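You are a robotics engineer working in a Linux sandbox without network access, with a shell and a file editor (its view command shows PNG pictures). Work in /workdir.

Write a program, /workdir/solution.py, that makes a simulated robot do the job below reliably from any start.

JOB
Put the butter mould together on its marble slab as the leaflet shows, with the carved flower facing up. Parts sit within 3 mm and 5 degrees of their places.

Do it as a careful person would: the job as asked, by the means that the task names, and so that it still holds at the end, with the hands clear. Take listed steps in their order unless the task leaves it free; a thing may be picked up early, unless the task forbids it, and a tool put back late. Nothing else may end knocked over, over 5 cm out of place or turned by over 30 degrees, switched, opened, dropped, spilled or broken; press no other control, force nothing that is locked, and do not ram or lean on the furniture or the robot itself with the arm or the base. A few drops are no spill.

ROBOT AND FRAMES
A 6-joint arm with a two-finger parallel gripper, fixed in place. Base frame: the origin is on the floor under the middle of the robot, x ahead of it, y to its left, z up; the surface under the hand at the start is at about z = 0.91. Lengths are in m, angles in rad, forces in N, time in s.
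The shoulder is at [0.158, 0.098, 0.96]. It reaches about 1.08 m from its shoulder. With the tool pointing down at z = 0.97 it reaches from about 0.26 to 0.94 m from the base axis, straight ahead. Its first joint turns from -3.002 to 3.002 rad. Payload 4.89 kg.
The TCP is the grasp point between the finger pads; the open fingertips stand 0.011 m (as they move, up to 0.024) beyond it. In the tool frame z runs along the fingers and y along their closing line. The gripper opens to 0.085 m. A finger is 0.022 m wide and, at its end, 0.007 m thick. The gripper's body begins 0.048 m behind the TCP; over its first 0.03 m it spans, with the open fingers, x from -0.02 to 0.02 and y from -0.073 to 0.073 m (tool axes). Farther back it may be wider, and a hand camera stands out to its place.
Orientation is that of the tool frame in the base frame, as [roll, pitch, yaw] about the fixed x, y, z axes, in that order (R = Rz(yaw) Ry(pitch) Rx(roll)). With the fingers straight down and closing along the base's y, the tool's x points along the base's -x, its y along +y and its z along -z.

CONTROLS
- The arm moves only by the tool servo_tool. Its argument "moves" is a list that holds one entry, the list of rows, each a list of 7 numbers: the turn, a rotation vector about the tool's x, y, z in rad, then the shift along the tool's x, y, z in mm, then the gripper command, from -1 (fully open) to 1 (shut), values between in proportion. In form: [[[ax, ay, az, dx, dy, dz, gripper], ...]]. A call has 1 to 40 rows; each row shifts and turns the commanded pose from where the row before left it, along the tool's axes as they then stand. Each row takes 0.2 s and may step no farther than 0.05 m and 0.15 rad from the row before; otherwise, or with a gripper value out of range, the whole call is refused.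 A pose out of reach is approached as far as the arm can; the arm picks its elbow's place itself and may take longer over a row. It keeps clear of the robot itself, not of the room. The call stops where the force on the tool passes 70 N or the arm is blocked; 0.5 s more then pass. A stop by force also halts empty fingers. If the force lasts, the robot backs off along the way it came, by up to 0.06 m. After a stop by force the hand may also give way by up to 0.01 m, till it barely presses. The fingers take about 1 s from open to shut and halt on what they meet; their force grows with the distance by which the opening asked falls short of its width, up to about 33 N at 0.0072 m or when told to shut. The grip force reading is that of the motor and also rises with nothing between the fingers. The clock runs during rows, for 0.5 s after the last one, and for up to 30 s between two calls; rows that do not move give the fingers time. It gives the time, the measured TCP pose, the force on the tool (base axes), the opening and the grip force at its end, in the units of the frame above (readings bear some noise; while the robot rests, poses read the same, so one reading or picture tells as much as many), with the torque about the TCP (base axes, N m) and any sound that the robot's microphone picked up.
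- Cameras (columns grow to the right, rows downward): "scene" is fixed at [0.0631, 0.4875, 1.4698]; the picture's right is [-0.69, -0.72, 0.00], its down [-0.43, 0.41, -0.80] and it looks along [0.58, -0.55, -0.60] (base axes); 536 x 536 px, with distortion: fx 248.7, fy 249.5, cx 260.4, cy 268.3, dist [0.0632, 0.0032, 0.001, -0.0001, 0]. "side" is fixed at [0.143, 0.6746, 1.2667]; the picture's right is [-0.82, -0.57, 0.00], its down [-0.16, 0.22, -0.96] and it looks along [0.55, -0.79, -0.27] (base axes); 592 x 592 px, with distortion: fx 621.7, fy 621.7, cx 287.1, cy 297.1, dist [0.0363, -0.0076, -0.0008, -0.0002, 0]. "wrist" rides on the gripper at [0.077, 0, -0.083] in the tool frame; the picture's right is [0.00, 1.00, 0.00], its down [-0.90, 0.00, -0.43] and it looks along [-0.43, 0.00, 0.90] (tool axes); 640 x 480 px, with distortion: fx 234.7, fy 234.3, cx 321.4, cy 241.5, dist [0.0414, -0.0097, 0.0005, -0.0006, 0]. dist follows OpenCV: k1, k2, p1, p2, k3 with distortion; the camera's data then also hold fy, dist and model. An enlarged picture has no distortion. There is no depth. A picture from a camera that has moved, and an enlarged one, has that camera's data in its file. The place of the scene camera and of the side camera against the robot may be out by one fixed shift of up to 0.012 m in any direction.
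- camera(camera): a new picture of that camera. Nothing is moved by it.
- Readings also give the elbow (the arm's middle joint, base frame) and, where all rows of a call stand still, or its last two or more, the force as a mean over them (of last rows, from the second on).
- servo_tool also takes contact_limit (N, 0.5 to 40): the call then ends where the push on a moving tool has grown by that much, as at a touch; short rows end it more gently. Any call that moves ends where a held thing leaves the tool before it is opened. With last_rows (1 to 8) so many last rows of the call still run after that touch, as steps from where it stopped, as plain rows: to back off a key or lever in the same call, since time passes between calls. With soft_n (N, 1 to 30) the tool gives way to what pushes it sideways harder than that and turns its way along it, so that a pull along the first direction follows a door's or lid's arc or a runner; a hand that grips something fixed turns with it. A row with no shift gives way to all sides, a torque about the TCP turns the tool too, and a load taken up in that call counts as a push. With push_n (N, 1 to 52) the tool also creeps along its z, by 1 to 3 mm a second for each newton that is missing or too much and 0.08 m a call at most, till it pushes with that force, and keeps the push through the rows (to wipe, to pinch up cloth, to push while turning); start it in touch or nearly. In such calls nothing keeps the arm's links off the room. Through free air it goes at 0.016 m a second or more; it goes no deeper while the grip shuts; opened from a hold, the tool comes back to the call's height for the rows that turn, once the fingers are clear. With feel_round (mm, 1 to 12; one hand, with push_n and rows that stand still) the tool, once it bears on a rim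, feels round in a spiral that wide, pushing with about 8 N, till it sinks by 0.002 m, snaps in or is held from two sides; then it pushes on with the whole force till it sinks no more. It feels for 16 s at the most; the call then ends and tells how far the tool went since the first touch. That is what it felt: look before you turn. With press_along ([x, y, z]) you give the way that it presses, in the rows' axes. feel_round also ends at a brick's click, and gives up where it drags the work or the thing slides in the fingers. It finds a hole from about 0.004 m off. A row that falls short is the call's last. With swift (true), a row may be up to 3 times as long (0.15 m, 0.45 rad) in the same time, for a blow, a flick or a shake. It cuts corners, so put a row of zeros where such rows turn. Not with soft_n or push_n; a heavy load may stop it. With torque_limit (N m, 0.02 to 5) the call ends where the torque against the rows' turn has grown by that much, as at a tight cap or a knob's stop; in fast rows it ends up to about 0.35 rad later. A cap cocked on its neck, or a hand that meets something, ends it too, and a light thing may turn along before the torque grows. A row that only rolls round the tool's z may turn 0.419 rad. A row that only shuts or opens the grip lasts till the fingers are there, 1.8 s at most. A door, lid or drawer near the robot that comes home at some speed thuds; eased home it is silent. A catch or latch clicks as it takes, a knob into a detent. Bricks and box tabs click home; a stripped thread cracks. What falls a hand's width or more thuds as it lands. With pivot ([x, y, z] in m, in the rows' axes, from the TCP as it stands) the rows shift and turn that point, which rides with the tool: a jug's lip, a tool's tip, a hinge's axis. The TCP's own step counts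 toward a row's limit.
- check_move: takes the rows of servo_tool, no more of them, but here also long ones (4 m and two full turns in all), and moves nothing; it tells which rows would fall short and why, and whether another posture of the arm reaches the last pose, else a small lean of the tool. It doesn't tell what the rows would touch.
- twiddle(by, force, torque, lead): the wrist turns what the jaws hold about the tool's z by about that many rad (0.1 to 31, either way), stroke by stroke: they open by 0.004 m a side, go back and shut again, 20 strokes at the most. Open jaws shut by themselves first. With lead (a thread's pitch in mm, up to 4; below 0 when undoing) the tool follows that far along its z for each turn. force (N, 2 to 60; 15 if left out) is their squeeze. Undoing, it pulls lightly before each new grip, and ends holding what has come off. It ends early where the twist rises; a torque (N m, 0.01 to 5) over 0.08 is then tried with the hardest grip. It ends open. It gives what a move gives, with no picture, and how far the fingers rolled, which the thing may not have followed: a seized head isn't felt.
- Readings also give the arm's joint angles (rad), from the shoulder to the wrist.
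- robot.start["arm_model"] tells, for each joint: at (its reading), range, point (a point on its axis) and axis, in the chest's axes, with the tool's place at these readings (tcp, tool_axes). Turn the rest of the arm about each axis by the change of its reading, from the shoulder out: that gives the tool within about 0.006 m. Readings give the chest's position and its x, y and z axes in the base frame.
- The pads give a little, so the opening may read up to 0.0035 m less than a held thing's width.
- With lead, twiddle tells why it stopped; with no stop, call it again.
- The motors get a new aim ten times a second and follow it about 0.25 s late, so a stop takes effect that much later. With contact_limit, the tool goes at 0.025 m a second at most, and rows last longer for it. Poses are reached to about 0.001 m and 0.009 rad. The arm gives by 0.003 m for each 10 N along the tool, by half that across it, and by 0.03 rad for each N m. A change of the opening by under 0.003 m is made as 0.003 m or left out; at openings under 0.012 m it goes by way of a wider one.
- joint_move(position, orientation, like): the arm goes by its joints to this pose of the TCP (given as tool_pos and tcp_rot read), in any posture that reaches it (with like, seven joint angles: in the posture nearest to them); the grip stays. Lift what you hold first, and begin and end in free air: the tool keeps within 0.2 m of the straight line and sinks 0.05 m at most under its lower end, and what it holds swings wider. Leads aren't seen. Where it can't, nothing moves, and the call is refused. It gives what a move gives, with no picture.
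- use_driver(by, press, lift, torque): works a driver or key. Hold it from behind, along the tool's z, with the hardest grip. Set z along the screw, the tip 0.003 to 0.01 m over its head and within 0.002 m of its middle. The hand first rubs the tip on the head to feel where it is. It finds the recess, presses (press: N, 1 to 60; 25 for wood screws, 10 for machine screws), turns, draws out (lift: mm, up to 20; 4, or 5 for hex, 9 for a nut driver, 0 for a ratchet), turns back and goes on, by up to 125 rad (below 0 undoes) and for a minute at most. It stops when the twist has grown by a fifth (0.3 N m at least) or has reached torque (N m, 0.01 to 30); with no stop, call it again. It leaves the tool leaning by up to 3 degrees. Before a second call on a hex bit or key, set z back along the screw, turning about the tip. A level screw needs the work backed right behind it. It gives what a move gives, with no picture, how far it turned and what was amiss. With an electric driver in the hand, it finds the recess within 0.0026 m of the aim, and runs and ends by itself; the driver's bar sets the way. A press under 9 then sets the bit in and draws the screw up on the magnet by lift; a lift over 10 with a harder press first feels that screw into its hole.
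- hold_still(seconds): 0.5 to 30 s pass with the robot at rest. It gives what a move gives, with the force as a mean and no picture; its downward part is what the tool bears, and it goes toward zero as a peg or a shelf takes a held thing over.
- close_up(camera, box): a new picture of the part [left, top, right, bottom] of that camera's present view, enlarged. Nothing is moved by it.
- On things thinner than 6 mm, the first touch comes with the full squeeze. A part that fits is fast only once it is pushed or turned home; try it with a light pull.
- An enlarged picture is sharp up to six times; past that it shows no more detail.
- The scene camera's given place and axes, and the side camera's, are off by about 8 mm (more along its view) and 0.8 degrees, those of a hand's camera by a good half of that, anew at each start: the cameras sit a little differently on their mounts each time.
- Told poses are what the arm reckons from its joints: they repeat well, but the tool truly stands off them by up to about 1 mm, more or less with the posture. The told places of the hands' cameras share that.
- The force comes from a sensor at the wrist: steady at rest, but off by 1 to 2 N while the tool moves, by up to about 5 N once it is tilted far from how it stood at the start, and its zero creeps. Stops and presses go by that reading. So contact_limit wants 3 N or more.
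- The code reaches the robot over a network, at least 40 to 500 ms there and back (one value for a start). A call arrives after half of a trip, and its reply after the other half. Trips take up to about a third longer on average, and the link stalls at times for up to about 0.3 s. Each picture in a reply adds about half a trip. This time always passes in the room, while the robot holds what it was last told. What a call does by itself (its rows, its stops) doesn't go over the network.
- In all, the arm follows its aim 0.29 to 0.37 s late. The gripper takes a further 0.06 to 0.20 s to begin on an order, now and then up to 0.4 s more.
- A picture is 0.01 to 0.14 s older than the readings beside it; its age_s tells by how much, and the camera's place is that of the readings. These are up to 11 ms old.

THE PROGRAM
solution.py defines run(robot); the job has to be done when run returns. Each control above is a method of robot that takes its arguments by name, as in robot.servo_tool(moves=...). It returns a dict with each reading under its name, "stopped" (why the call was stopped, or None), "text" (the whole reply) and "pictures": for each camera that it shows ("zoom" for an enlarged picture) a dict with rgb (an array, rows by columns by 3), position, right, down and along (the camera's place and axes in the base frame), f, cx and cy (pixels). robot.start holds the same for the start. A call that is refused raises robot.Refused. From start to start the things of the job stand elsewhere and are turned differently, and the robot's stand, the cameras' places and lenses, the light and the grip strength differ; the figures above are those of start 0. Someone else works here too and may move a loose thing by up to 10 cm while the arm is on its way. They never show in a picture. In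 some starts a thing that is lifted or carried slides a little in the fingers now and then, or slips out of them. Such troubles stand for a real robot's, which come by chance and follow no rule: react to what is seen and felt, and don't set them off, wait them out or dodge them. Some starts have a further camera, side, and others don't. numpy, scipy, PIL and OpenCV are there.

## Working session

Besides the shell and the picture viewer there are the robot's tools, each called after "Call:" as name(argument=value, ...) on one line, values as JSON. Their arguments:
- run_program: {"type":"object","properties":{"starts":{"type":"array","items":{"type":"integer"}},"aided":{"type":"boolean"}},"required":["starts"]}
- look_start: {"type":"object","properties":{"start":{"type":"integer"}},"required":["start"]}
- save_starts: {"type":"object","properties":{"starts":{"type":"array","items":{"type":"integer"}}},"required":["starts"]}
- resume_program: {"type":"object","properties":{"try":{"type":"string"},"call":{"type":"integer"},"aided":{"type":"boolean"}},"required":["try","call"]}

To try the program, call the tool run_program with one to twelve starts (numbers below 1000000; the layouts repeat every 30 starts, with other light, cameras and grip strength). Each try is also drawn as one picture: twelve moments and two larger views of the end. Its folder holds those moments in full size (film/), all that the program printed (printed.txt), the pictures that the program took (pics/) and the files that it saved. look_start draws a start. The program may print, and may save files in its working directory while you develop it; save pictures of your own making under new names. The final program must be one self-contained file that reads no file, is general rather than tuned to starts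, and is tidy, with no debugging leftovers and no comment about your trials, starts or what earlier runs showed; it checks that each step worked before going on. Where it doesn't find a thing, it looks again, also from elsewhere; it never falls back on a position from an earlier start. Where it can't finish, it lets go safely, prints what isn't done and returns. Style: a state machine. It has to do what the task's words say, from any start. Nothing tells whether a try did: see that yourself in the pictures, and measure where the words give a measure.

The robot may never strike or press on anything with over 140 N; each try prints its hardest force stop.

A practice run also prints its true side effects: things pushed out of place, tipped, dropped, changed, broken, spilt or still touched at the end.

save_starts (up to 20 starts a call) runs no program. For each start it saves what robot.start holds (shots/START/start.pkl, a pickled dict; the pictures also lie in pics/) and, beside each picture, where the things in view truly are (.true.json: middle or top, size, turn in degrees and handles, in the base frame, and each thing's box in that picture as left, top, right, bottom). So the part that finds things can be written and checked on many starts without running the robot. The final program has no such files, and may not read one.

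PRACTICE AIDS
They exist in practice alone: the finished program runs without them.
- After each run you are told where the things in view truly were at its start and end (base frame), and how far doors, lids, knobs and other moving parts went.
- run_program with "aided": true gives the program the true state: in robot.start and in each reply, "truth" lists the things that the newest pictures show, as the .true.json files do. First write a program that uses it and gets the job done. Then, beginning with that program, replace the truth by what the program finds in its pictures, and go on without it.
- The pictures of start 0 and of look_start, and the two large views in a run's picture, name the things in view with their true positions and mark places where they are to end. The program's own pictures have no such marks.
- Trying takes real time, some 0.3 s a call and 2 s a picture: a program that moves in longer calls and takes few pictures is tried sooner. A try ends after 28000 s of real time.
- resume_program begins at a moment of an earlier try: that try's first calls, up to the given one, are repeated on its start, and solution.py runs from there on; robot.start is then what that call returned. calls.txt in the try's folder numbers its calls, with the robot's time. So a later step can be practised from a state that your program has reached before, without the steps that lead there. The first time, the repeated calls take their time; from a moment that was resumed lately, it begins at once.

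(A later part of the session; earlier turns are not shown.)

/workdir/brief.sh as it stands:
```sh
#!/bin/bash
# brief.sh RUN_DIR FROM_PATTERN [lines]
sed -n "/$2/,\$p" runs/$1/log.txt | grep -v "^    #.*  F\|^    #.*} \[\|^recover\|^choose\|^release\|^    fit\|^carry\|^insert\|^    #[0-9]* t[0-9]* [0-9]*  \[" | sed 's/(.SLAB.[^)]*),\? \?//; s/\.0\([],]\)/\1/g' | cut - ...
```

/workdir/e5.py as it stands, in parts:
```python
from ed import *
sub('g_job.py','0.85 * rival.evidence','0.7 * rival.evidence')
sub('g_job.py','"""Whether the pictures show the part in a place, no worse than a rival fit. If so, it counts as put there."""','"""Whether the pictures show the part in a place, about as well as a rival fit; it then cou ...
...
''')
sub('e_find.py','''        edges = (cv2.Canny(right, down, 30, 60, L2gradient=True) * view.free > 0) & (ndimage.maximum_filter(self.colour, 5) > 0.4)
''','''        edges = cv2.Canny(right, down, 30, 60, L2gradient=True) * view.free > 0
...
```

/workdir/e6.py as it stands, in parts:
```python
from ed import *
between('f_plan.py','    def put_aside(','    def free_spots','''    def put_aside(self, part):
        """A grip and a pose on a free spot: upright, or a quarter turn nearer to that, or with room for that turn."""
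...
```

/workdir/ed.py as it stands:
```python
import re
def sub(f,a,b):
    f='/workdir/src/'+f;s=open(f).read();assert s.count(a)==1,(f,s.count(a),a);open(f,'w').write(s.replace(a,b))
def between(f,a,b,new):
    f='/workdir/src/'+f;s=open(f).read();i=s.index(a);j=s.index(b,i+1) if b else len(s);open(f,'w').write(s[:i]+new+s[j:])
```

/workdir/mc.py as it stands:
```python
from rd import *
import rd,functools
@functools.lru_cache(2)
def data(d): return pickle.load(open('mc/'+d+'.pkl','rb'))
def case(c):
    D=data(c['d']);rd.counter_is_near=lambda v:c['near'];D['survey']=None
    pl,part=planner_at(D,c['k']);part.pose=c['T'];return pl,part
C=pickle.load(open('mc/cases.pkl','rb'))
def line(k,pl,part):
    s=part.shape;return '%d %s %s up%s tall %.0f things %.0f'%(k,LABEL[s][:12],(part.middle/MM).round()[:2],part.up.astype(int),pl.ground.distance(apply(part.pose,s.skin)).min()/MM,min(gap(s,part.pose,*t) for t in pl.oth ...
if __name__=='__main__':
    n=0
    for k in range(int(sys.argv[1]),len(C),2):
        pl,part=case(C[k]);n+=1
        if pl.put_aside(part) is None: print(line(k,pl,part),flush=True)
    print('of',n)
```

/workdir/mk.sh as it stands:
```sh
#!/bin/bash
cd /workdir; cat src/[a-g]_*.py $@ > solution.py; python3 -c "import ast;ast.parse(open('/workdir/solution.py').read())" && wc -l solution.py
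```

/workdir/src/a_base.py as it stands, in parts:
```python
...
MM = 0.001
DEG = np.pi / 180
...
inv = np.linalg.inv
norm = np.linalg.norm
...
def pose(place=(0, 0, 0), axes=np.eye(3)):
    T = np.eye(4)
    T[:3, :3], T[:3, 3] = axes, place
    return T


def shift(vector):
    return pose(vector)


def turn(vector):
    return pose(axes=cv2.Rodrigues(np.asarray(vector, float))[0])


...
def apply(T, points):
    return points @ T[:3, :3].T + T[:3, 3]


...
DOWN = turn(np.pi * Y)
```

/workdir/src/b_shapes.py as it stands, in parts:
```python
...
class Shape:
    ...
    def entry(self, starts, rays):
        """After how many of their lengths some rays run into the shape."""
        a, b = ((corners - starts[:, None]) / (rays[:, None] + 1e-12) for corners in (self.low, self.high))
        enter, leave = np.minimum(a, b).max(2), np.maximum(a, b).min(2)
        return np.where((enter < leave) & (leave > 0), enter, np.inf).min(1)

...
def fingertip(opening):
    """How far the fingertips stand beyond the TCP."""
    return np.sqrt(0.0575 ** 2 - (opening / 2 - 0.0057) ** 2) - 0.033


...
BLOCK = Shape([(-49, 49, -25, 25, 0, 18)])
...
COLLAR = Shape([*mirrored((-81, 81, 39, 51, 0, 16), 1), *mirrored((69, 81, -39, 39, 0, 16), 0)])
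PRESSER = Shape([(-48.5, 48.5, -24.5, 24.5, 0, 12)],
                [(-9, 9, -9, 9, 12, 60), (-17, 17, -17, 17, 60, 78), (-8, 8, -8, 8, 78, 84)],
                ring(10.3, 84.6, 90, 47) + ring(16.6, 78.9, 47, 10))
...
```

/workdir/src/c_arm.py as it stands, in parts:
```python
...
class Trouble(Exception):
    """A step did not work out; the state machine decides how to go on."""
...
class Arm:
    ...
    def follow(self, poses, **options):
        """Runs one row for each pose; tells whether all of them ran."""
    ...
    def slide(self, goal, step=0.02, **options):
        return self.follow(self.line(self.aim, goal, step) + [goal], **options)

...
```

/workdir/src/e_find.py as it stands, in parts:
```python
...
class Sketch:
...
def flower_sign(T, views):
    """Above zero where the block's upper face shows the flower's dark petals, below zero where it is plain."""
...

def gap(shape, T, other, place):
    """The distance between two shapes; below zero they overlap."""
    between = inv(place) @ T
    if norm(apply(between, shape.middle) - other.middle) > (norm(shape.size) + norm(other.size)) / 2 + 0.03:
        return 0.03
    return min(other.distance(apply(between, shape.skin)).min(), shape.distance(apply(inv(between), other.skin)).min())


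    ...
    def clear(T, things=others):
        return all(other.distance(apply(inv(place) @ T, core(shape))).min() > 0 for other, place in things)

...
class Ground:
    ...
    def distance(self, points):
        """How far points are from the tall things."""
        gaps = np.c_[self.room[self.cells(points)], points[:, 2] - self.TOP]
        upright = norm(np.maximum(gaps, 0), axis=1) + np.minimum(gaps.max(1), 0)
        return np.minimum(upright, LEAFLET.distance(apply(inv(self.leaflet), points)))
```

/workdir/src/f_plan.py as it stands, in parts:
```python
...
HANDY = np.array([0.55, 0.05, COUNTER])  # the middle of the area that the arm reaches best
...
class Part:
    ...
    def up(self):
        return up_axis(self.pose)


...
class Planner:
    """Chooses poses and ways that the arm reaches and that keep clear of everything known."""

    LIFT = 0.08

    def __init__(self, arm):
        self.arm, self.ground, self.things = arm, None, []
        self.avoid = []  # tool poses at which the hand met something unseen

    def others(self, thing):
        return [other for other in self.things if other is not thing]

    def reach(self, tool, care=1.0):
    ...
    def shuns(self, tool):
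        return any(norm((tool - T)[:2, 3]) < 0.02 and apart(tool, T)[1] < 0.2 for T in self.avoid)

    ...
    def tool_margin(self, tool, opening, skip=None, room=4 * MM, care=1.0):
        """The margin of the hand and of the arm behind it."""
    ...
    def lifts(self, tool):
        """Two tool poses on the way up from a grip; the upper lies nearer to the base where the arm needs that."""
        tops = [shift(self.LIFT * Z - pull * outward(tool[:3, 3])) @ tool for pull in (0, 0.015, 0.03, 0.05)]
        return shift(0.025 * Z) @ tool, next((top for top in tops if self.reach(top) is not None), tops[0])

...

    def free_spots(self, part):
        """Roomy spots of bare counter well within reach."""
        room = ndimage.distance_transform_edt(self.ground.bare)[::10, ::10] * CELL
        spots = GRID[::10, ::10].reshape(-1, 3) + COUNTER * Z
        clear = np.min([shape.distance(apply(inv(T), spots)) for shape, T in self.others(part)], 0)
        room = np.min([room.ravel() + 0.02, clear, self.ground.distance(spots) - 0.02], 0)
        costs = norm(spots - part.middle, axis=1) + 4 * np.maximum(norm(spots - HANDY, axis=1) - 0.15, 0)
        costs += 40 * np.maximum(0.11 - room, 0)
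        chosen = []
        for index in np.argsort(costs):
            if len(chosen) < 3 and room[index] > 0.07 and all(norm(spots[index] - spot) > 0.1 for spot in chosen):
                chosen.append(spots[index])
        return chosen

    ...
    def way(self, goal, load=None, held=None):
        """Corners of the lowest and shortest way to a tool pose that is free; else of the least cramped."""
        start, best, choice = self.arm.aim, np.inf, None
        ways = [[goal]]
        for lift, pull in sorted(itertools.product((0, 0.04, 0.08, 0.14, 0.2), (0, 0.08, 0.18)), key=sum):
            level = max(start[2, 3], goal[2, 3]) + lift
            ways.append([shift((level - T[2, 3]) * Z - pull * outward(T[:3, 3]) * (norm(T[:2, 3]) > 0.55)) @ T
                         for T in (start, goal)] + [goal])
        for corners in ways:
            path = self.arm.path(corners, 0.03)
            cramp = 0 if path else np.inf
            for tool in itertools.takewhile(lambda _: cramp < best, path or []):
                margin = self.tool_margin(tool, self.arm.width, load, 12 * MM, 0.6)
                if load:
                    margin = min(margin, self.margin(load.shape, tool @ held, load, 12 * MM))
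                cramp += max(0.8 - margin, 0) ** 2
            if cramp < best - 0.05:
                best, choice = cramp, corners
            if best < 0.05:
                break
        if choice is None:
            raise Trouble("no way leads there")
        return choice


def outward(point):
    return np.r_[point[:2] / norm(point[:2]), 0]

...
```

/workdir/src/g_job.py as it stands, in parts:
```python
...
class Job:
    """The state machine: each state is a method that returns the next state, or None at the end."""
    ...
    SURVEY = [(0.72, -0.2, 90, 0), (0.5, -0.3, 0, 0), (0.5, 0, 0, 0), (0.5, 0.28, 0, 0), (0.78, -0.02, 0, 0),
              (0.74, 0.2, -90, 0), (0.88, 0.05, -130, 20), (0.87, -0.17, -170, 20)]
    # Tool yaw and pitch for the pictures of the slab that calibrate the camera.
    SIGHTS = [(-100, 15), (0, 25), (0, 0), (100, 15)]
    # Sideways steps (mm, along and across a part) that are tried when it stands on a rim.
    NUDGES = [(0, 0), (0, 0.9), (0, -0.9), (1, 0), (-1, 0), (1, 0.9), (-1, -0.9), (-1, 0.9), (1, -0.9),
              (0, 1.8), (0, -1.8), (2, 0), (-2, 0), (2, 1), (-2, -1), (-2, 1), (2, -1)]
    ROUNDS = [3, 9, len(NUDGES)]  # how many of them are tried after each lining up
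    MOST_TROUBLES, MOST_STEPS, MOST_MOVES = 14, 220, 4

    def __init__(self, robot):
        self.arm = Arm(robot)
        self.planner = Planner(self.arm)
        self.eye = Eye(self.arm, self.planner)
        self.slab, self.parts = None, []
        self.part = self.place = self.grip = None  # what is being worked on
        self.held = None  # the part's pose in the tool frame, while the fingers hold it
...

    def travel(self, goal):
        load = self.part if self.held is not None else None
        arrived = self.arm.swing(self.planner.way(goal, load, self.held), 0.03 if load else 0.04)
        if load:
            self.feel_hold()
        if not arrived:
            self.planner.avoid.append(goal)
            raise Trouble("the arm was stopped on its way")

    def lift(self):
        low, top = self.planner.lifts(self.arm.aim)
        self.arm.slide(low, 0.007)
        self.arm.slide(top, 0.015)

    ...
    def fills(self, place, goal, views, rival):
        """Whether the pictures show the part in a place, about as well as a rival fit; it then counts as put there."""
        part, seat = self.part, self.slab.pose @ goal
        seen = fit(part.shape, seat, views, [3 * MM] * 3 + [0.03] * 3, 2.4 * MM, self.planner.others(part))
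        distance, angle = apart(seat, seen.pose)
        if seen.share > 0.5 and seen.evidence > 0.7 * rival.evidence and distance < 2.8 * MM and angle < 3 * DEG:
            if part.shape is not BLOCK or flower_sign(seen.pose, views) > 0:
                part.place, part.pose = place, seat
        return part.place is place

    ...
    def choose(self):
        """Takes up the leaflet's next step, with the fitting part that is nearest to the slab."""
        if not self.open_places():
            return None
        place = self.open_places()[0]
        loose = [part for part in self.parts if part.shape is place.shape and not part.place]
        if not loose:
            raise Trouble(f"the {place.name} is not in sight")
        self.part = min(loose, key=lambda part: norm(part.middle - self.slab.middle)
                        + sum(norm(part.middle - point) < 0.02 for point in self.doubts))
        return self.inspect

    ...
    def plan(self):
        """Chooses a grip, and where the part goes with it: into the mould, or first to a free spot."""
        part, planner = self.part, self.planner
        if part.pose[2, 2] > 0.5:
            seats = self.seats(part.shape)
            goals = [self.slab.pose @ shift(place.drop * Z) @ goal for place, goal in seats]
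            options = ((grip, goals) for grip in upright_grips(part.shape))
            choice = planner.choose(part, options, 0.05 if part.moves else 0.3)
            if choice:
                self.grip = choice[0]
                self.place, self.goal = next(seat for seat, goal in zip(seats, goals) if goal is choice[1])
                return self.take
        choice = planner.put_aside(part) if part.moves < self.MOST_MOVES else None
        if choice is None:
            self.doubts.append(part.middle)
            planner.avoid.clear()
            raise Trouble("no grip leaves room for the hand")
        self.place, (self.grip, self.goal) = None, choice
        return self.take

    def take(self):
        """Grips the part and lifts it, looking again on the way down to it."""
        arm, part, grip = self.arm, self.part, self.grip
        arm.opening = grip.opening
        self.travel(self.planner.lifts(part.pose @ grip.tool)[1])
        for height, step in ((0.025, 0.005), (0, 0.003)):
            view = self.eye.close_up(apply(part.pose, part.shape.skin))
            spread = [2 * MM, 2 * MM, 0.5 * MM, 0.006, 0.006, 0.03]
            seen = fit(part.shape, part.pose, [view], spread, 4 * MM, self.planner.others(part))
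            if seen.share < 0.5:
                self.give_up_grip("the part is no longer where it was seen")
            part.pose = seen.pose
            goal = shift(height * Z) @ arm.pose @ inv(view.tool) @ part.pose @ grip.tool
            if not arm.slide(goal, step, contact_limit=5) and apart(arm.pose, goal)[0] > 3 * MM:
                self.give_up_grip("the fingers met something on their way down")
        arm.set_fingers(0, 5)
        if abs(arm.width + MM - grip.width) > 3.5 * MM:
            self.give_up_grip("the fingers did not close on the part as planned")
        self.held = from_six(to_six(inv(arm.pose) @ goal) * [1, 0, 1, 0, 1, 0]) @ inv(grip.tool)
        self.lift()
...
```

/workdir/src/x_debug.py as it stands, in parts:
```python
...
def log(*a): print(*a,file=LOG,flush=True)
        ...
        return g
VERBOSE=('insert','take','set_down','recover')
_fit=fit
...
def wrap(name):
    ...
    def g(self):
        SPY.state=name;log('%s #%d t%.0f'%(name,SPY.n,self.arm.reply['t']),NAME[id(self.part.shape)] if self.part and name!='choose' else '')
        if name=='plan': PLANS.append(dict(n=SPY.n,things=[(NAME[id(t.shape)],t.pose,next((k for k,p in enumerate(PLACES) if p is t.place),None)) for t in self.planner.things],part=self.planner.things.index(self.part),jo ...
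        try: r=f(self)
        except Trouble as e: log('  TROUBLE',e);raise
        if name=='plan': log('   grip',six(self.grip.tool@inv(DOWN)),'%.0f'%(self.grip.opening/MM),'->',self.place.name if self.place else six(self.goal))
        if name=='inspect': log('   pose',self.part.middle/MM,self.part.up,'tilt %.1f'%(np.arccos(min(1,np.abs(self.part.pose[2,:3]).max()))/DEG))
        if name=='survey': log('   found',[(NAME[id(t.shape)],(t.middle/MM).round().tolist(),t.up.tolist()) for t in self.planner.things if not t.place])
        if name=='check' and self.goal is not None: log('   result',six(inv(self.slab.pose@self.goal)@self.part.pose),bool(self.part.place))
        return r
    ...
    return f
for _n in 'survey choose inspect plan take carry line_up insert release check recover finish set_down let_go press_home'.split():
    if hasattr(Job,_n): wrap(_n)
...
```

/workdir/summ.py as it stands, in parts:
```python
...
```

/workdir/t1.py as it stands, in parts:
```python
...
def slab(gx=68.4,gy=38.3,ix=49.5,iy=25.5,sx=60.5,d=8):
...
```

```bash
cd /workdir && cat > e7.py <<'EOF'
from ed import *
sub('f_plan.py','''    def free_spots(self, part):''','''    def drag_ways(self, part):
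        """Level ways on which a part slides into more room, the best first."""
        def room(way):
            T = shift(way) @ part.pose
            return min(self.ground.distance(apply(T, part.shape.skin)).min(),
                       *(2 * gap(part.shape, T, *thing, within=0.1) for thing in self.others(part)))

        ways, now = [turn(angle * DEG * Z)[:3, 0] * self.DRAG for angle in range(0, 360, 30)], room(np.zeros(3))
        ways = [way for way in ways if room(way) > now + 5 * MM and room(0.3 * way) > now - 2 * MM]
        return sorted(ways, key=lambda way: 0.5 * norm(part.middle + way - HANDY) - room(way))

    def drag(self, part):
        """A tool pose with the shut fingertips on top of a part, and a way to draw it from there; or None."""
        for way, ahead in itertools.product(self.drag_ways(part), (0.2, 0, 0.5, 0.8, 1, 1.3, 1.6)):
            over = part.middle + ahead * way + Z
            depth = part.shape.entry(apply(inv(part.pose), over[None]), -part.pose[2:3, :3])[0]
            for lean, yaw in itertools.product((0, 20, 35) if depth < 2 else (), np.arange(4) * np.pi / 2):
                tool = (shift(over - depth * Z) @ turn(lean * DEG * np.cross(Z, way) / self.DRAG)
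                        @ turn((np.arctan2(way[1], way[0]) + yaw) * Z) @ DOWN @ shift(-fingertip(0) * Z))
                stops = [tool, shift(way) @ tool, self.lifts(tool)[1]]
                if not self.shuns(tool) and all(self.tool_margin(stop, 0, part) > 0.5 for stop in stops):
                    return tool, way
        return None

    def free_spots(self, part):''')
sub('f_plan.py','    LIFT = 0.08\n','    LIFT, DRAG = 0.08, 0.045\n')
sub('e_find.py','''def gap(shape, T, other, place):
    """The distance between two shapes; below zero they overlap."""''','''def gap(shape, T, other, place, within=0.03):
    """The distance between two shapes, as far as it is within some range; below zero they overlap."""''')
sub('e_find.py','''/ 2 + 0.03:
        return 0.03''','''/ 2 + within:
        return within''')
sub('g_job.py','''        if choice is None:
            self.doubts.append(part.middle)
            planner.avoid.clear()
            raise Trouble("no grip leaves room for the hand")
        self.place, (self.grip, self.goal) = None, choice
        return self.take
''','''        if choice:
            self.place, (self.grip, self.goal) = None, choice
            return self.take
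        if self.doubted(part) and part.moves < self.MOST_MOVES and (part.up[2] != 1 or part.shape in (BLOCK, COLLAR)):
            return self.drag
        self.doubts.append(part.middle)
        planner.avoid.clear()
        raise Trouble("no grip leaves room for the hand")

    def drag(self):
        """Draws a lying part into more room, with the shut fingertips pressed lightly on it."""
        arm, choice = self.arm, self.planner.drag(self.part)
        if choice is None:
            self.planner.avoid.clear()
            raise Trouble("the part can be neither gripped nor drawn aside")
        tool, way = choice
        arm.opening = 0
        self.travel(self.planner.lifts(tool)[1])
        self.planner.avoid.append(tool)
        if not arm.slide(shift(0.02 * Z) @ tool, 0.005, contact_limit=5):
            raise Trouble("the fingers met something on their way down")
        if arm.slide(shift(-5 * MM * Z) @ tool, 0.001, contact_limit=3):
            raise Trouble("the fingers did not meet the part")
        arm.slide(shift(-1.5 * MM * Z) @ arm.aim)
        start = arm.pose[:3, 3]
        arm.slide(shift(way) @ arm.aim, 0.003, contact_limit=12)
        self.part.pose = shift(arm.pose[:3, 3] - start) @ self.part.pose
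        self.part.moves += 1
        self.lift()
        return self.inspect
''')
sub('g_job.py','''        self.part = min(loose, key=lambda part: norm(part.middle - self.slab.middle)
                        + sum(norm(part.middle - point) < 0.02 for point in self.doubts))
''','''        self.part = min(loose, key=lambda part: norm(part.middle - self.slab.middle) + self.doubted(part))
''')
sub('g_job.py','''    def travel(self, goal):''','''    def doubted(self, part):
        return sum(norm(part.middle - point) < 0.02 for point in self.doubts)

    def travel(self, goal):''')
sub('g_job.py','14, 220, 4','14, 260, 6')
sub('x_debug.py',"VERBOSE=('insert',","VERBOSE=('drag','insert',")
sub('x_debug.py',"let_go press_home","let_go drag")
sub('x_debug.py',"if name=='plan': log('   grip'","if name=='plan' and r==self.take: log('   grip'")
EOF
python3 e7.py; cat > t54.py <<'EOF'
from mc import *
for k in (0,44,200,167,293):
    pl,part=case(C[k]);print(line(k,pl,part),end='')
    for _ in range(3):
        t=time.time();c=pl.drag(part)
        if c is None: print(' no drag',end='');break
        part.pose=shift(c[1])@part.pose;ok=pl.put_aside(part) is not None
        print(' | way',(c[1]/MM).round()[:2],'tool z %.2f'%c[0][2,2],'grip' if ok else 'none',end='')
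        if ok: break
    print()
EOF
python3 t54.py; cat > src/x_drag.py <<'EOF'

_put=Planner.put_aside;FORCED=[2]
def put_aside(self,part):
    if part.up[2]!=1 and FORCED[0]:
        FORCED[0]-=1;return None
    return _put(self,part)
Planner.put_aside=put_aside
Job.doubted=lambda self,part:1
_ways=Planner.drag_ways
Planner.drag_ways=lambda self,part:_ways(self,part) or [(HANDY-part.middle)*(1-Z)/norm((HANDY-part.middle)[:2])*self.DRAG]
EOF
./mk.sh src/x_debug.py src/x_drag.py; sed -n '181,186p' runs/026_start76/calls.txt | cut -c1-100
```

```text
0 carved flowe [630.  79.] up[0 0 1] tall 258 things 6 no drag
44 long mould w [ 472. -288.] up[ 0 -1  0] tall 113 things 6 | way [ 23. -39.] tool z -1.00 grip
200 long mould w [ 905. -112.] up[0 1 0] tall 17 things 30 | way [-45.   0.] tool z -1.00 grip
167 butter press [ 607. -149.] up[0 1 0] tall 155 things 17 | way [ 0. 45.] tool z -1.00 grip
293 long mould w [ 817. -221.] up[ 0 -1  0] tall -2 things 30 | way [-22.  39.] tool z -0.94 grip
1673 solution.py
181 509.2 s servo_tool
182 511.3 s servo_tool
183 513.5 s servo_tool
184 515.1 s servo_tool
185 516.6 s servo_tool
186 523.5 s servo_tool
```

Call:
resume_program(try="026_start76", call=187)

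```text
start 76: the program ran to its end; ended at 1845 s after 319 calls; force stops 0; side effects: none; picture: runs/027_start76/film.png
truly, at the start (base frame, m): marble slab middle [0.562, -0.25, 0.928], turned -179.0 degrees; long mould wall middle [0.656, -0.093, 0.943], turned 149.0 degrees; short mould wall middle [0.809, 0.07, 0.953], turned -81.0 degrees; long mould wall middle [0.872, -0.092, 0.953], turned 99.0 degrees; short mould wall middle [0.818, 0.011, 0.953], turned -81.0 degrees; carved flower block middle [0.511, 0.297, 0.929], turned -95.0 degrees; mould collar middle [0.417, 0.135, 0.924], turned -119.0 degrees; butter presser middle [0.592, 0.29, 0.962], turned -95.0 degrees; butter print board middle [0.543, 0.197, 0.915], turned -95.0 degrees
truly, at the end (base frame, m): marble slab middle [0.562, -0.25, 0.928], turned -179.0 degrees; long mould wall middle [0.562, -0.215, 0.959], turned -179.0 degrees; short mould wall middle [0.617, -0.248, 0.959], turned 1.0 degrees; long mould wall middle [0.563, -0.284, 0.959], turned 1.0 degrees; short mould wall middle [0.775, -0.194, 0.923], turned -89.0 degrees; carved flower block middle [0.562, -0.25, 0.947], turned 1.0 degrees; mould collar middle [0.417, 0.135, 0.924], turned -119.0 degrees; butter presser middle [0.592, 0.29, 0.962], turned -95.0 degrees; bread bin lid middle [0.86, -0.36, 1.119], turned 90.0 degrees; bread bin middle [0.86, -0.36, 1.002], turned 90.0 degrees; butter mould leaflet middle [1.057, -0.051, 1.043], turned -88.0 degrees; butter wall board middle [0.826, -0.039, 0.921], turned -81.0 degrees; spice jar middle [0.96, 0.141, 0.983], turned 0.0 degrees; spice jar middle [0.911, 0.161, 0.983], turned -45.0 degrees; spice jar middle [1.009, 0.161, 0.983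], turned 45.0 degrees; spice jar middle [0.891, 0.21, 0.983], turned -90.0 degrees
truly, parts that move: spice carousel turntable turns from 0 (shut) to 360 (open) degrees: 0 at the start, 0 to 0 on the way, 0 at the end
survey: the slab is not seen clearly
inspect: the part is no longer where it was seen
inspect: the part is no longer where it was seen
inspect: the part is no longer where it was seen
inspect: the part is no longer where it was seen
choose: the flower block is not in sight
inspect: the part is no longer where it was seen
inspect: the part is no longer where it was seen
inspect: the part is no longer where it was seen
inspect: the part is no longer where it was seen
inspect: the part is no longer where it was seen
inspect: the part is no longer where it was seen
choose: the flower block is not in sight
choose: the flower block is not in sight
Not done: the flower block is not in its place.
Not done: the long wall is not in its place.
Not done: the long wall is not in its place.
Not done: the short wall is not in its place.
Not done: the short wall is not in its place.
Not done: the collar is not in its place.
Not done: the presser is not in its place.
troubles 14 cpu 2216
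```

```bash
cd /workdir && tail -12 solution.py && grep -c "" solution.py && grep -n "^drag\|^plan" runs/027_start76/log.txt | head -3; grep "found" runs/027_start76/log.txt | head -2 | cut -c1-600
```

```text
        pickle.dump(dict(pics=SPY.pics,fits=FITS,plans=PLANS,start={k:v for k,v in robot.start.items() if k!='pictures'},mount=(m.told,m.error,m.white)),open('data.pkl','wb'))
        print('troubles',job.troubles,'cpu %.0f'%time.process_time())

_put=Planner.put_aside;FORCED=[2]
def put_aside(self,part):
    if part.up[2]!=1 and FORCED[0]:
        FORCED[0]-=1;return None
    return _put(self,part)
Planner.put_aside=put_aside
Job.doubted=lambda self,part:1
_ways=Planner.drag_ways
Planner.drag_ways=lambda self,part:_ways(self,part) or [(HANDY-part.middle)*(1-Z)/norm((HANDY-part.middle)[:2])*self.DRAG]
1673
   found [('SLAB', [560.0, -249.0, 930.0], [0.0, 0.0, 1.0]), ('COLLAR', [416.0, 148.0, 918.0], [-0.0, -0.0, -1.0]), ('BLOCK', [469.0, -552.0, 1040.0], [-0.0, -1.0, -0.0]), ('PRESSER', [602.0, 295.0, 970.0], [0.0, 0.0, 1.0]), ('LONG_WALL', [551.0, -211.0, 979.0], [0.0, 0.0, 1.0]), ('LONG_WALL', [996.0, -130.0, 922.0], [-1.0, -0.0, -0.0]), ('SHORT_WALL', [538.0, -279.0, 962.0], [-1.0, -0.0, -0.0])]
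   found [('SLAB', [560.0, -249.0, 930.0], [0.0, 0.0, 1.0]), ('COLLAR', [424.0, 141.0, 928.0], [0.0, 0.0, 1.0]), ('BLOCK', [561.0, -248.0, 954.0], [0.0, 0.0, 1.0]), ('PRESSER', [607.0, 292.0, 963.0], [0.0, 0.0, 1.0]), ('SHORT_WALL', [560.0, -215.0, 1018.0], [1.0, 0.0, 0.0]), ('SHORT_WALL', [613.0, -236.0, 973.0], [0.0, 0.0, 1.0])]
```

Call:
run_program(starts=[76,75,63])

```text
start 76: the program ran to its end; ended at 896 s after 304 calls; force stops 0; side effects: none; picture: runs/028_start76/film.png
truly, at the start (base frame, m): marble slab middle [0.562, -0.25, 0.928], turned -179.0 degrees; long mould wall middle [0.656, -0.093, 0.943], turned 149.0 degrees; short mould wall middle [0.809, 0.07, 0.953], turned -81.0 degrees; long mould wall middle [0.872, -0.092, 0.953], turned 99.0 degrees; short mould wall middle [0.818, 0.011, 0.953], turned -81.0 degrees; carved flower block middle [0.511, 0.297, 0.929], turned -95.0 degrees; mould collar middle [0.417, 0.135, 0.924], turned -119.0 degrees; butter presser middle [0.592, 0.29, 0.962], turned -95.0 degrees; butter print board middle [0.543, 0.197, 0.915], turned -95.0 degrees
truly, at the end (base frame, m): marble slab middle [0.562, -0.25, 0.928], turned -179.0 degrees; long mould wall middle [0.562, -0.215, 0.959], turned -179.0 degrees; short mould wall middle [0.508, -0.251, 0.959], turned -179.0 degrees; long mould wall middle [0.563, -0.285, 0.959], turned 1.0 degrees; short mould wall middle [0.618, -0.25, 0.959], turned 1.0 degrees; carved flower block middle [0.563, -0.25, 0.947], turned 1.0 degrees; mould collar middle [0.562, -0.25, 0.984], turned 2.0 degrees; butter presser middle [0.562, -0.25, 0.998], turned -179.0 degrees; bread bin lid middle [0.86, -0.36, 1.119], turned 90.0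 degrees; dog treat middle [0.639, -0.564, 0.928], turned -90.0 degrees; dog treat middle [0.587, -0.591, 0.928], turned -90.0 degrees; dog treat middle [0.639, -0.618, 0.928], turned -90.0 degrees; dog treat middle [0.691, -0.591, 0.928], turned -90.0 degrees; dog treat middle [0.587, -0.645, 0.928], turned -90.0 degrees; yellow cone middle [0.753, -0.561, 0.945], turned -90.0 degrees; bread bin middle [0.86, -0.36, 1.002], turned 90.0 degrees
truly, parts that move: spice carousel turntable turns from 0 (shut) to 360 (open) degrees: 0 at the start, 0 to 0 on the way, 0 at the end
check: the presser does not sit in its place
troubles 1 cpu 173

start 75: the program ran to its end; ended at 831 s after 304 calls; force stops 0; side effects: none; picture: runs/028_start75/film.png
truly, at the start (base frame, m): marble slab middle [0.522, -0.251, 0.928], turned -134.0 degrees; long mould wall middle [0.64, -0.011, 0.924], turned 50.0 degrees; short mould wall middle [0.779, 0.058, 0.953], turned -93.0 degrees; long mould wall middle [0.808, -0.114, 0.953], turned 87.0 degrees; short mould wall middle [0.776, -0.002, 0.953], turned -93.0 degrees; carved flower block middle [0.471, 0.295, 0.929], turned -90.0 degrees; mould collar middle [0.395, 0.008, 0.918], turned 120.0 degrees; butter presser middle [0.553, 0.295, 0.962], turned -90.0 degrees; butter print board middle [0.512, 0.198, 0.915], turned -90.0 degrees
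truly, at the end (base frame, m): marble slab middle [0.522, -0.251, 0.928], turned -134.0 degrees; long mould wall middle [0.497, -0.228, 0.959], turned -134.0 degrees; short mould wall middle [0.484, -0.291, 0.959], turned -134.0 degrees; long mould wall middle [0.547, -0.275, 0.959], turned 46.0 degrees; short mould wall middle [0.561, -0.212, 0.959], turned -134.0 degrees; carved flower block middle [0.522, -0.252, 0.947], turned -134.0 degrees; mould collar middle [0.523, -0.251, 0.984], turned -134.0 degrees; butter presser middle [0.522, -0.251, 0.998], turned -134.0 degrees; bread bin lid middle [0.81, -0.36, 1.119], turned 90.0 degrees; dog treat middle [0.589, -0.564, 0.928], turned -90.0 degrees; dog treat middle [0.537, -0.591, 0.928], turned -90.0 degrees; bread bin middle [0.81, -0.36, 1.002], turned 90.0 degrees; yellow cone middle [0.703, -0.561, 0.945], turned -90.0 degrees; dog treat middle [0.641, -0.591, 0.928], turned -90.0 degrees; dog treat middle [0.589, -0.618, 0.928], turned -90.0 degrees; dog treat middle [0.537, -0.645, 0.928], turned -90.0 degrees
truly, parts that move: spice carousel turntable turns from 0 (shut) to 360 (open) degrees: 0 at the start, 0 to 0 on the way, 0 at the end
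troubles 0 cpu 95

start 63: the program ran to its end; ended at 988 s after 382 calls; force stops 0; side effects: none; picture: runs/028_start63/film.png
truly, at the start (base frame, m): marble slab middle [0.451, -0.185, 0.928], turned 11.0 degrees; long mould wall middle [0.641, -0.128, 0.951], turned 15.0 degrees; short mould wall middle [0.737, -0.025, 0.953], turned -94.0 degrees; long mould wall middle [0.612, -0.28, 0.924], turned 148.0 degrees; short mould wall middle [0.733, -0.085, 0.953], turned -94.0 degrees; carved flower block middle [0.45, 0.19, 0.929], turned -90.0 degrees; mould collar middle [0.459, 0.02, 0.928], turned 143.0 degrees; butter presser middle [0.532, 0.191, 0.962], turned -90.0 degrees; butter print board middle [0.491, 0.093, 0.915], turned -90.0 degrees; spice jar middle [0.841, 0.11, 0.983], turned -90.0 degrees; spice jar middle [0.861, 0.061, 0.983], turned -45.0 degrees; butter wall board middle [0.729, -0.134, 0.921], turned -94.0 degrees; spice jar middle [0.861, 0.159, 0.983], turned -135.0 degrees
truly, at the end (base frame, m): marble slab middle [0.451, -0.185, 0.928], turned 11.0 degrees; long mould wall middle [0.458, -0.219, 0.959], turned 11.0 degrees; short mould wall middle [0.397, -0.196, 0.959], turned -169.0 degrees; long mould wall middle [0.444, -0.151, 0.959], turned -169.0 degrees; short mould wall middle [0.505, -0.175, 0.959], turned -169.0 degrees; carved flower block middle [0.451, -0.185, 0.947], turned -169.0 degrees; mould collar middle [0.45, -0.185, 0.984], turned -169.0 degrees; butter presser middle [0.451, -0.186, 0.998], turned -168.0 degrees; butter print board middle [0.491, 0.093, 0.915], turned -90.0 degrees
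truly, parts that move: spice carousel turntable turns from 0 (shut) to 360 (open) degrees: 0 at the start, 0 to 0 on the way, 0 at the end; toaster lever slides from 0 (shut) to 76 (open) mm: -0 at the start, -0 to -0 on the way, -0 at the end
carry: the part has slipped out of the fingers
set_down: the part has slipped out of the fingers
troubles 2 cpu 138
```

```bash
cd /workdir && python3 summ.py 028 | cut -c1-240; for s in 75 63; do echo == $s; grep -A11 "^drag" runs/028_start$s/log.txt | sed "s/stopped in row \([0-9]*\).*/stop \1/; s/ M \[[^]]*\]//" | cut -c1-130 | head -26; done; echo; sed -n '/^insert.*PRESSER/,$p' runs/028_start76/log.txt | sed "s/stopped in row \([0-9]*\).*/stop \1/; s/ M \[[^]]*\]//" | cut -c1-150 | head -40
```

```text
start63 BL(1,1) down slid0 down down slid-3 slid-2 LO(1,2) LO(1,0) SH(1,1) !carry#225:the part has slipped out of the fin down !set_down#259:the part has slipped out of the fin down SH(1,0) CO(0,13) slid1 PR(1,-0) t986
start75 BL(1,0) down down LO(4,42) LO(5,1) LO(1,1) SH(1,0) SH(4,0) CO(0,11) PR(0,-0) t828
start76 slid-4 BL(1,0) down down LO(1,-0) LO(1,0) SH(1,-0) SH(1,1) CO(0,12) PR(1,0) !check#273:the presser does not sit in its pla t893
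== 75
drag #57 t179 LONG_WALL
    #58 t189 40   F [0.1 0.4 0. ] w0.0 
    #59 t194 19   F [ 0.7  0.  -0.1] w0.0 
    #60 t198 13 {'contact_limit': 5}  F [ 0.5  0.2 -0.2] w0.0 
    #61 t202 26 {'contact_limit': 3}  F [1.3 0.6 1.5] w0.0 stop 20
    #62 t204 2   F [0.7 0.4 3.5] w0.0 
    #63 t208 17 {'contact_limit': 12}  F [1.  0.5 0.3] w0.0 
    #64 t210 5   F [0.  0.3 0. ] w0.0 
    #65 t212 5   F [0.2 0.3 0.3] w0.0 
inspect #65 t212 LONG_WALL
    identify 0.14 [  -3.99   -1.72   66.91    8.9  -177.07  -14.99]
    identify 0.85 [-0.   -0.16  0.01 -0.23 -0.   -0.07]
--
drag #69 t220 LONG_WALL
    #70 t249 40   F [ 0.6 -0.3 -0.9] w0.0 
    #71 t255 25   F [0.7 0.4 0.4] w0.0 
    #72 t259 13 {'contact_limit': 5}  F [ 1.2 -0.2  0.2] w0.0 
    #73 t263 26 {'contact_limit': 3}  F [0.8 0.  0.9] w0.0 stop 17
    #74 t264 2   F [ 1.1 -0.1  3.2] w0.0 
    #75 t268 16 {'contact_limit': 12}  F [ 1.8 -2.4  4.7] w0.0 
    #76 t270 5   F [ 0.6 -0.2 -0.5] w0.0 
    #77 t272 5   F [ 0.3 -0.4 -0.4] w0.0 
inspect #77 t272 LONG_WALL
    identify 0.84 [-0.76  0.7  -0.65 -0.    1.08  0.  ]
   pose [615.03  28.98 918.72] [0. 1. 0.] tilt 0.0
== 63
drag #57 t168 LONG_WALL
    #58 t176 18   F [-0.3  0.2  0.5] w0.0 
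    #59 t180 13 {'contact_limit': 5}  F [-0.3  0.5  0.7] w0.0 
    #60 t185 26 {'contact_limit': 3}  F [-0.2 -0.4  0.8] w0.0 stop 22
    #61 t186 2   F [-0.2 -0.2  3.2] w0.0 
    #62 t190 16 {'contact_limit': 12}  F [-3.6 -5.3  8.9] w0.0 
    #63 t192 5   F [-0.8  0.2 -0.3] w0.0 
    #64 t194 5   F [-0.2  0.1 -0.3] w0.0 
inspect #64 t194 LONG_WALL
    identify 0.77 [ 0.9  -1.26  9.4  -6.35 -0.79  5.33]
   pose [ 630.01 -249.46  926.23] [0. 1. 0.] tilt 6.2
plan #68 t201 LONG_WALL
drag #68 t201 LONG_WALL
    #69 t210 32   F [-0.8 -0.2  0.4] w0.0 
    #70 t213 13 {'contact_limit': 5}  F [-0.4  0.2  0.2] w0.0 
    #71 t218 26 {'contact_limit': 3}  F [-0.3  0.1  0.4] w0.0 stop 22
    #72 t220 2   F [-0.8  0.3  4.7] w0.0 
    #73 t224 16 {'contact_limit': 12}  F [-0.7 -0.1  0.3] w0.0 
    #74 t226 5   F [-0.6  0.  -0.9] w0.0 
    #75 t227 5   F [-0.4 -0.4  0.2] w0.0 
inspect #75 t227 LONG_WALL
    identify 0.18 [ 3.46 -3.77  0.31 -6.84 -1.56 -5.12]
    identify 0.87 [-0.  0. -0. -0. -0.  0.]
   pose [ 628.02 -247.79  926.3 ] [0. 1. 0.] tilt 6.0

insert #268 t771 PRESSER
    #269 t781 40 {'contact_limit': 4} [-0.08  0.39  0.22  0.37  0.33  0.05] F [ 0.5 -0.2 -0.2] w32.0 
    #270 t782 3 {'contact_limit': 4} [-0.18  0.4   0.12  0.37  0.33  0.05] F [ 0.2 -0.2  1.1] w32.0 stop 3
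release #270 t782 PRESSER
check #273 t789 PRESSER
    fit #277 SLAB 0.84 [-0.4  -0.47  0.25 -0.06  0.01 -0.  ]
    fit #277 PRESSER 0.36 [-0.57 -0.36 -0.52  1.22  0.33  0.03]
    fit #277 PRESSER 0.42 [ 1.11  0.06 -0.14  1.25 -0.36 -0.06]
    fit #277 PRESSER 0.37 [-0.52  1.43 -2.47  0.03  0.59 -0.39]
    fit #277 PRESSER 0.40 [ 1.02  0.21  5.82  1.23 -0.35 -0.06]
    fit #277 PRESSER 0.28 [-0.01  3.67  0.87  0.63  0.77  0.05]
    fit #277 PRESSER 0.37 [ 0.48  5.15  0.15  3.29 -0.36 -2.06]
    fit #277 PRESSER 0.32 [ 5.49  1.45  3.97 -0.07 -4.43 -1.88]
    fit #277 PRESSER 0.37 [-2.59  1.21  2.1   0.73  3.2   1.63]
    fit #277 PRESSER 0.54 [-0.07  1.2   1.76 -0.    0.    0.06]
    fit #277 PRESSER 0.49 [-0.19  0.07 -0.76  0.07  0.21  0.01]
  TROUBLE the presser does not sit in its place
recover #277 t795 PRESSER
    #278 t798 3   F [-0.1 -0.3  0.6] w54.7 
survey #278 t798 PRESSER
   found [('SLAB', [563.0, -250.0, 929.0], [0.0, 0.0, 1.0]), ('PRESSER', [563.0, -250.0, 998.0], [0.0, 0.0, 1.0])]
choose #297 t846 
inspect #297 t846 PRESSER
    identify 0.56 [ 0.17 -0.94  0.08 -0.    0.   -2.81]
    identify 0.59 [ 0.75 -0.09  0.68 -0.07  0.33  0.07]
   pose [ 562.97 -250.58  998.54] [0. 0. 1.] tilt 0.1
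choose #301 t880 
let_go #301 t880 PRESSER
finish #302 t893 PRESSER
```

```bash
cd /workdir && ./brief.sh 028_start76 "^check #4[0-9]" 200 | grep -v "^line_up\|^set_down" | head -22; cat > e8.py <<'EOF'
from ed import *
sub('g_job.py','''        arm.slide(shift(-1.5 * MM * Z) @ arm.aim)
        start = arm.pose[:3, 3]
        arm.slide(shift(way) @ arm.aim, 0.003, contact_limit=12)
        self.part.pose = shift(arm.pose[:3, 3] - start) @ self.part.pose
''','''        start = arm.aim
        arm.follow([start] * 5 + arm.line(start, shift(way) @ start, 0.0015),
                   push_n=6, press_along=(-start[2, :3]).tolist(), contact_limit=15)
        arm.aim = arm.pose
        self.part.pose = shift((arm.pose - start)[:3, 3] * (1 - Z)) @ self.part.pose
''')
sub('g_job.py','''        if seen.share > 0.5 and seen.evidence > 0.7 * rival.evidence and distance < 2.8 * MM and angle < 3 * DEG:
            if part.shape is not BLOCK or flower_sign(seen.pose, views) > 0:
                part.place, part.pose = place, seat
''','''        shows = seen.share > (0.4 if part.shape is PRESSER else 0.5) and seen.evidence > 0.7 * rival.evidence
        right_way_up = part.shape is not BLOCK or flower_sign(seen.pose, views) > 0
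        if shows and right_way_up and distance < 2.8 * MM and angle < 3 * DEG:
            part.place, part.pose = place, seat
''')
EOF
python3 e8.py; cat >> src/x_drag.py <<'EOF'
_choose=Job.choose
def choose(self):
    if sum(p.place is not None for p in self.parts)>=3 or (not FORCED[0] and self.part.place): return None
    return _choose(self)
Job.choose=choose
EOF
./mk.sh src/x_debug.py src/x_drag.py
```

```text
1680 solution.py
```

Call:
run_program(starts=[75,63])

```text
start 75: the program ran to its end; ended at 454 s after 144 calls; force stops 0; side effects: none; picture: runs/029_start75/film.png
truly, at the start (base frame, m): marble slab middle [0.522, -0.251, 0.928], turned -134.0 degrees; long mould wall middle [0.64, -0.011, 0.924], turned 50.0 degrees; short mould wall middle [0.779, 0.058, 0.953], turned -93.0 degrees; long mould wall middle [0.808, -0.114, 0.953], turned 87.0 degrees; short mould wall middle [0.776, -0.002, 0.953], turned -93.0 degrees; carved flower block middle [0.471, 0.295, 0.929], turned -90.0 degrees; mould collar middle [0.395, 0.008, 0.918], turned 120.0 degrees; butter presser middle [0.553, 0.295, 0.962], turned -90.0 degrees; butter print board middle [0.512, 0.198, 0.915], turned -90.0 degrees
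truly, at the end (base frame, m): marble slab middle [0.522, -0.251, 0.928], turned -134.0 degrees; long mould wall middle [0.498, -0.227, 0.959], turned -134.0 degrees; short mould wall middle [0.779, 0.058, 0.953], turned -93.0 degrees; long mould wall middle [0.808, -0.114, 0.953], turned 87.0 degrees; short mould wall middle [0.776, -0.002, 0.953], turned -93.0 degrees; carved flower block middle [0.522, -0.252, 0.947], turned -134.0 degrees; mould collar middle [0.395, 0.008, 0.918], turned 120.0 degrees; butter presser middle [0.553, 0.296, 0.962], turned -90.0 degrees; bread bin lid middle [0.81, -0.36, 1.119], turned 90.0 degrees; dog treat middle [0.589, -0.564, 0.928], turned -90.0 degrees; dog treat middle [0.537, -0.591, 0.928], turned -90.0 degrees; bread bin middle [0.81, -0.36, 1.002], turned 90.0 degrees; yellow cone middle [0.703, -0.561, 0.945], turned -90.0 degrees; dog treat middle [0.641, -0.591, 0.928], turned -90.0 degrees; dog treat middle [0.589, -0.618, 0.928], turned -90.0 degrees; dog treat middle [0.537, -0.645, 0.928], turned -90.0 degrees
truly, parts that move: spice carousel turntable turns from 0 (shut) to 360 (open) degrees: 0 at the start, 0 to 0 on the way, 0 at the end
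solution.py:732: RuntimeWarning: invalid value encountered in scalar divide
  sign += 0.72 - petals / wood
Not done: the long wall is not in its place.
Not done: the short wall is not in its place.
Not done: the short wall is not in its place.
Not done: the collar is not in its place.
Not done: the presser is not in its place.
troubles 0 cpu 70

start 63: the program ran to its end; ended at 587 s after 192 calls; force stops 0; side effects: none; picture: runs/029_start63/film.png
truly, at the start (base frame, m): marble slab middle [0.451, -0.185, 0.928], turned 11.0 degrees; long mould wall middle [0.641, -0.128, 0.951], turned 15.0 degrees; short mould wall middle [0.737, -0.025, 0.953], turned -94.0 degrees; long mould wall middle [0.612, -0.28, 0.924], turned 148.0 degrees; short mould wall middle [0.733, -0.085, 0.953], turned -94.0 degrees; carved flower block middle [0.45, 0.19, 0.929], turned -90.0 degrees; mould collar middle [0.459, 0.02, 0.928], turned 143.0 degrees; butter presser middle [0.532, 0.191, 0.962], turned -90.0 degrees; butter print board middle [0.491, 0.093, 0.915], turned -90.0 degrees; spice jar middle [0.841, 0.11, 0.983], turned -90.0 degrees; spice jar middle [0.861, 0.061, 0.983], turned -45.0 degrees; butter wall board middle [0.729, -0.134, 0.921], turned -94.0 degrees; spice jar middle [0.861, 0.159, 0.983], turned -135.0 degrees
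truly, at the end (base frame, m): marble slab middle [0.451, -0.185, 0.928], turned 11.0 degrees; long mould wall middle [0.444, -0.151, 0.959], turned -169.0 degrees; short mould wall middle [0.738, -0.024, 0.953], turned -94.0 degrees; long mould wall middle [0.708, 0.173, 0.918], turned 142.0 degrees; short mould wall middle [0.733, -0.084, 0.953], turned -94.0 degrees; carved flower block middle [0.451, -0.185, 0.947], turned -169.0 degrees; mould collar middle [0.459, 0.02, 0.928], turned 143.0 degrees; butter presser middle [0.532, 0.191, 0.962], turned -90.0 degrees; butter wall board middle [0.729, -0.134, 0.921], turned -94.0 degrees; butter print board middle [0.491, 0.093, 0.915], turned -90.0 degrees
truly, parts that move: spice carousel turntable turns from 0 (shut) to 360 (open) degrees: 0 at the start, 0 to 0 on the way, 0 at the end
solution.py:732: RuntimeWarning: invalid value encountered in scalar divide
  sign += 0.72 - petals / wood
take: the part is no longer where it was seen
take: the part has slipped out of the fingers
Not done: the long wall is not in its place.
Not done: the short wall is not in its place.
Not done: the short wall is not in its place.
Not done: the collar is not in its place.
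Not done: the presser is not in its place.
troubles 2 cpu 149
```

```bash
cd /workdir && python3 - <<'EOF'
from ed import *
sub('e_find.py','sign += 0.72 - petals / wood\n','sign += 0.72 - petals / wood if wood else 0\n')
EOF
for s in 75 63; do echo == $s; grep -A12 "^drag" runs/029_start$s/log.txt | grep "push_n\|identify\|pose\|TROUBLE" | sed "s/stopped in row \([0-9]*\).*/stop \1/; s/ M \[[^]]*\]//" | cut -c1-130; done; echo; python3 summ.py 029; grep "found\|pose\|grip\|TROUB\|SLID" runs/028_start76/log.txt | cut -c1-420 | head -11;  grep "found\|pose\|grip\|TROUB\|SLID" runs/029_start63/log.txt | cut -c1-150 | tail -14
```

```text
== 75
    #62 t209 35 {'push_n': 6, 'contact_limit': 15}  F [ 0.7 -2.9  6.8] w0.0 
    identify 0.89 [ 1.78 -7.42 -2.16 -3.29  0.14  2.61]
   pose [619.61  22.27 918.  ] [0. 1. 0.] tilt 0.0
    #72 t241 36 {'push_n': 6, 'contact_limit': 15}  F [ 2.7 -3.1  6.9] w0.0 
    identify 0.13 [ -1.01   5.99  67.48  -4.85 179.08  -9.11]
    identify 0.87 [ 0.31 -0.64  0.21  0.27 -0.25 -1.04]
   pose [612.15  36.02 917.45] [0. 1. 0.] tilt 0.0
== 63
    #61 t191 35 {'push_n': 6, 'contact_limit': 15}  F [-3.  -4.   6.9] w0.0 
    identify 0.36 [ 1.33  9.83 -0.29  8.82 -1.59  3.14]
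    identify 0.74 [ 1.2  -0.   -0.   -0.05 -0.01 -0.06]
   pose [ 630.88 -249.88  926.28] [0. 1. 0.] tilt 6.1
    #71 t246 36 {'push_n': 6, 'contact_limit': 15}  F [-4.1 -4.4  9.3] w0.0 
    identify 0.19 [ 3.33 -1.48 -1.07 -3.25 -1.7  -5.17]
    identify 0.84 [-0.01 -0.    0.   -0.    0.    0.02]
   pose [ 628.25 -247.42  926.55] [0. 1. 0.] tilt 6.1

start63 BL(1,1) down slid0 !take#96:the part is no longer where it was  !take#123:the part has slipped out of the fin slid-2 LO(4,42) slid-2 LO(1,1) t584
start75 BL(0,1) down down LO(1,1) t451
   found [('SLAB', [564.0, -250.0, 928.0], [0.0, 0.0, 1.0]), ('COLLAR', [418.0, 137.0, 925.0], [0.0, 0.0, 1.0]), ('BLOCK', [513.0, 299.0, 930.0], [0.0, 0.0, 1.0]), ('PRESSER', [595.0, 291.0, 963.0], [0.0, 0.0, 1.0]), ('LONG_WALL', [873.0, -93.0, 952.0], [0.0, 0.0, 1.0]), ('SHORT_WALL', [811.0, 70.0, 957.0], [1.0, 0.0, 0.0]), ('SHORT_WALL', [819.0, 11.0, 956.0], [1.0, 0.0, 0.0]), ('LONG_WALL', [657.0, -92.0, 944.0], [
   pose [511.28 297.24 929.02] [0. 0. 1.] tilt 0.0
   grip [ 33.48   0.    28.29  23.49   0.   178.46] 66 -> flower block
    SLID [ 0.96  0.   -1.97  0.   -4.    0.  ]
   pose [ 645.08 -131.03  918.62] [0. 1. 0.] tilt 0.0
   pose [644.15 -89.2  919.31] [0. 1. 0.] tilt 0.0
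   pose [621.91 -51.65 919.33] [0. 1. 0.] tilt 0.0
   grip [ -35.45   16.53   33.     41.77 -100.84 -100.84] 84 -> [497.5  -27.   978.    69.28  69.28 -69.28]
   pose [501.66 -60.44 977.52] [-1. -0. -0.] tilt 0.0
   grip [-65.1    0.    70.32   0.   -45.     0.  ] 30 -> [497.5 -60.  910.   -0.   -0.  -90. ]
   pose [502.32 -60.78 943.23] [0. 0. 1.] tilt 0.0
   grip [-23.    13.91  33.   -90.     0.    -0.  ] 84 -> [683.33 123.33 916.    84.92 -35.18 -35.18]
    SLID [-0.08 -9.8   0.    0.    0.   -2.  ]
   pose [661.87 101.37 918.5 ] [0. 1. 0.] tilt 0.0
   grip [ 33.1   17.03  33.   -86.94  27.41 -27.41] 84 -> [662.5  133.   978.    69.28 -69.28  69.28]
  TROUBLE the part is no longer where it was seen
   found [('SLAB', [451.0, -185.0, 929.0], [0.0, 0.0, 1.0]), ('COLLAR', [459.0, 22.0, 928.0], [0.0, 0.0, 1.0]), ('PRESSER', [534.0, 192.0, 962.0], [0.
   pose [ 643.54 -128.17  950.87] [0. 0. 1.] tilt 7.4
   grip [  20.    0.   80.    0.   -0. -180.] 28 -> long wall
  TROUBLE the part has slipped out of the fingers
   found [('SLAB', [451.0, -185.0, 929.0], [0.0, 0.0, 1.0]), ('COLLAR', [460.0, 22.0, 929.0], [0.0, 0.0, 1.0]), ('PRESSER', [533.0, 192.0, 962.0], [0.
   pose [ 625.24 -130.38  950.06] [0. 0. 1.] tilt 6.0
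   grip [  20.    0.   80.    0.   -0. -180.] 28 -> long wall
    SLID [ 1.59  0.   -0.51  0.   -1.5   0.  ]
    SLID [ 1.59  0.01 -2.02  0.01 -1.5  -0.  ]
```

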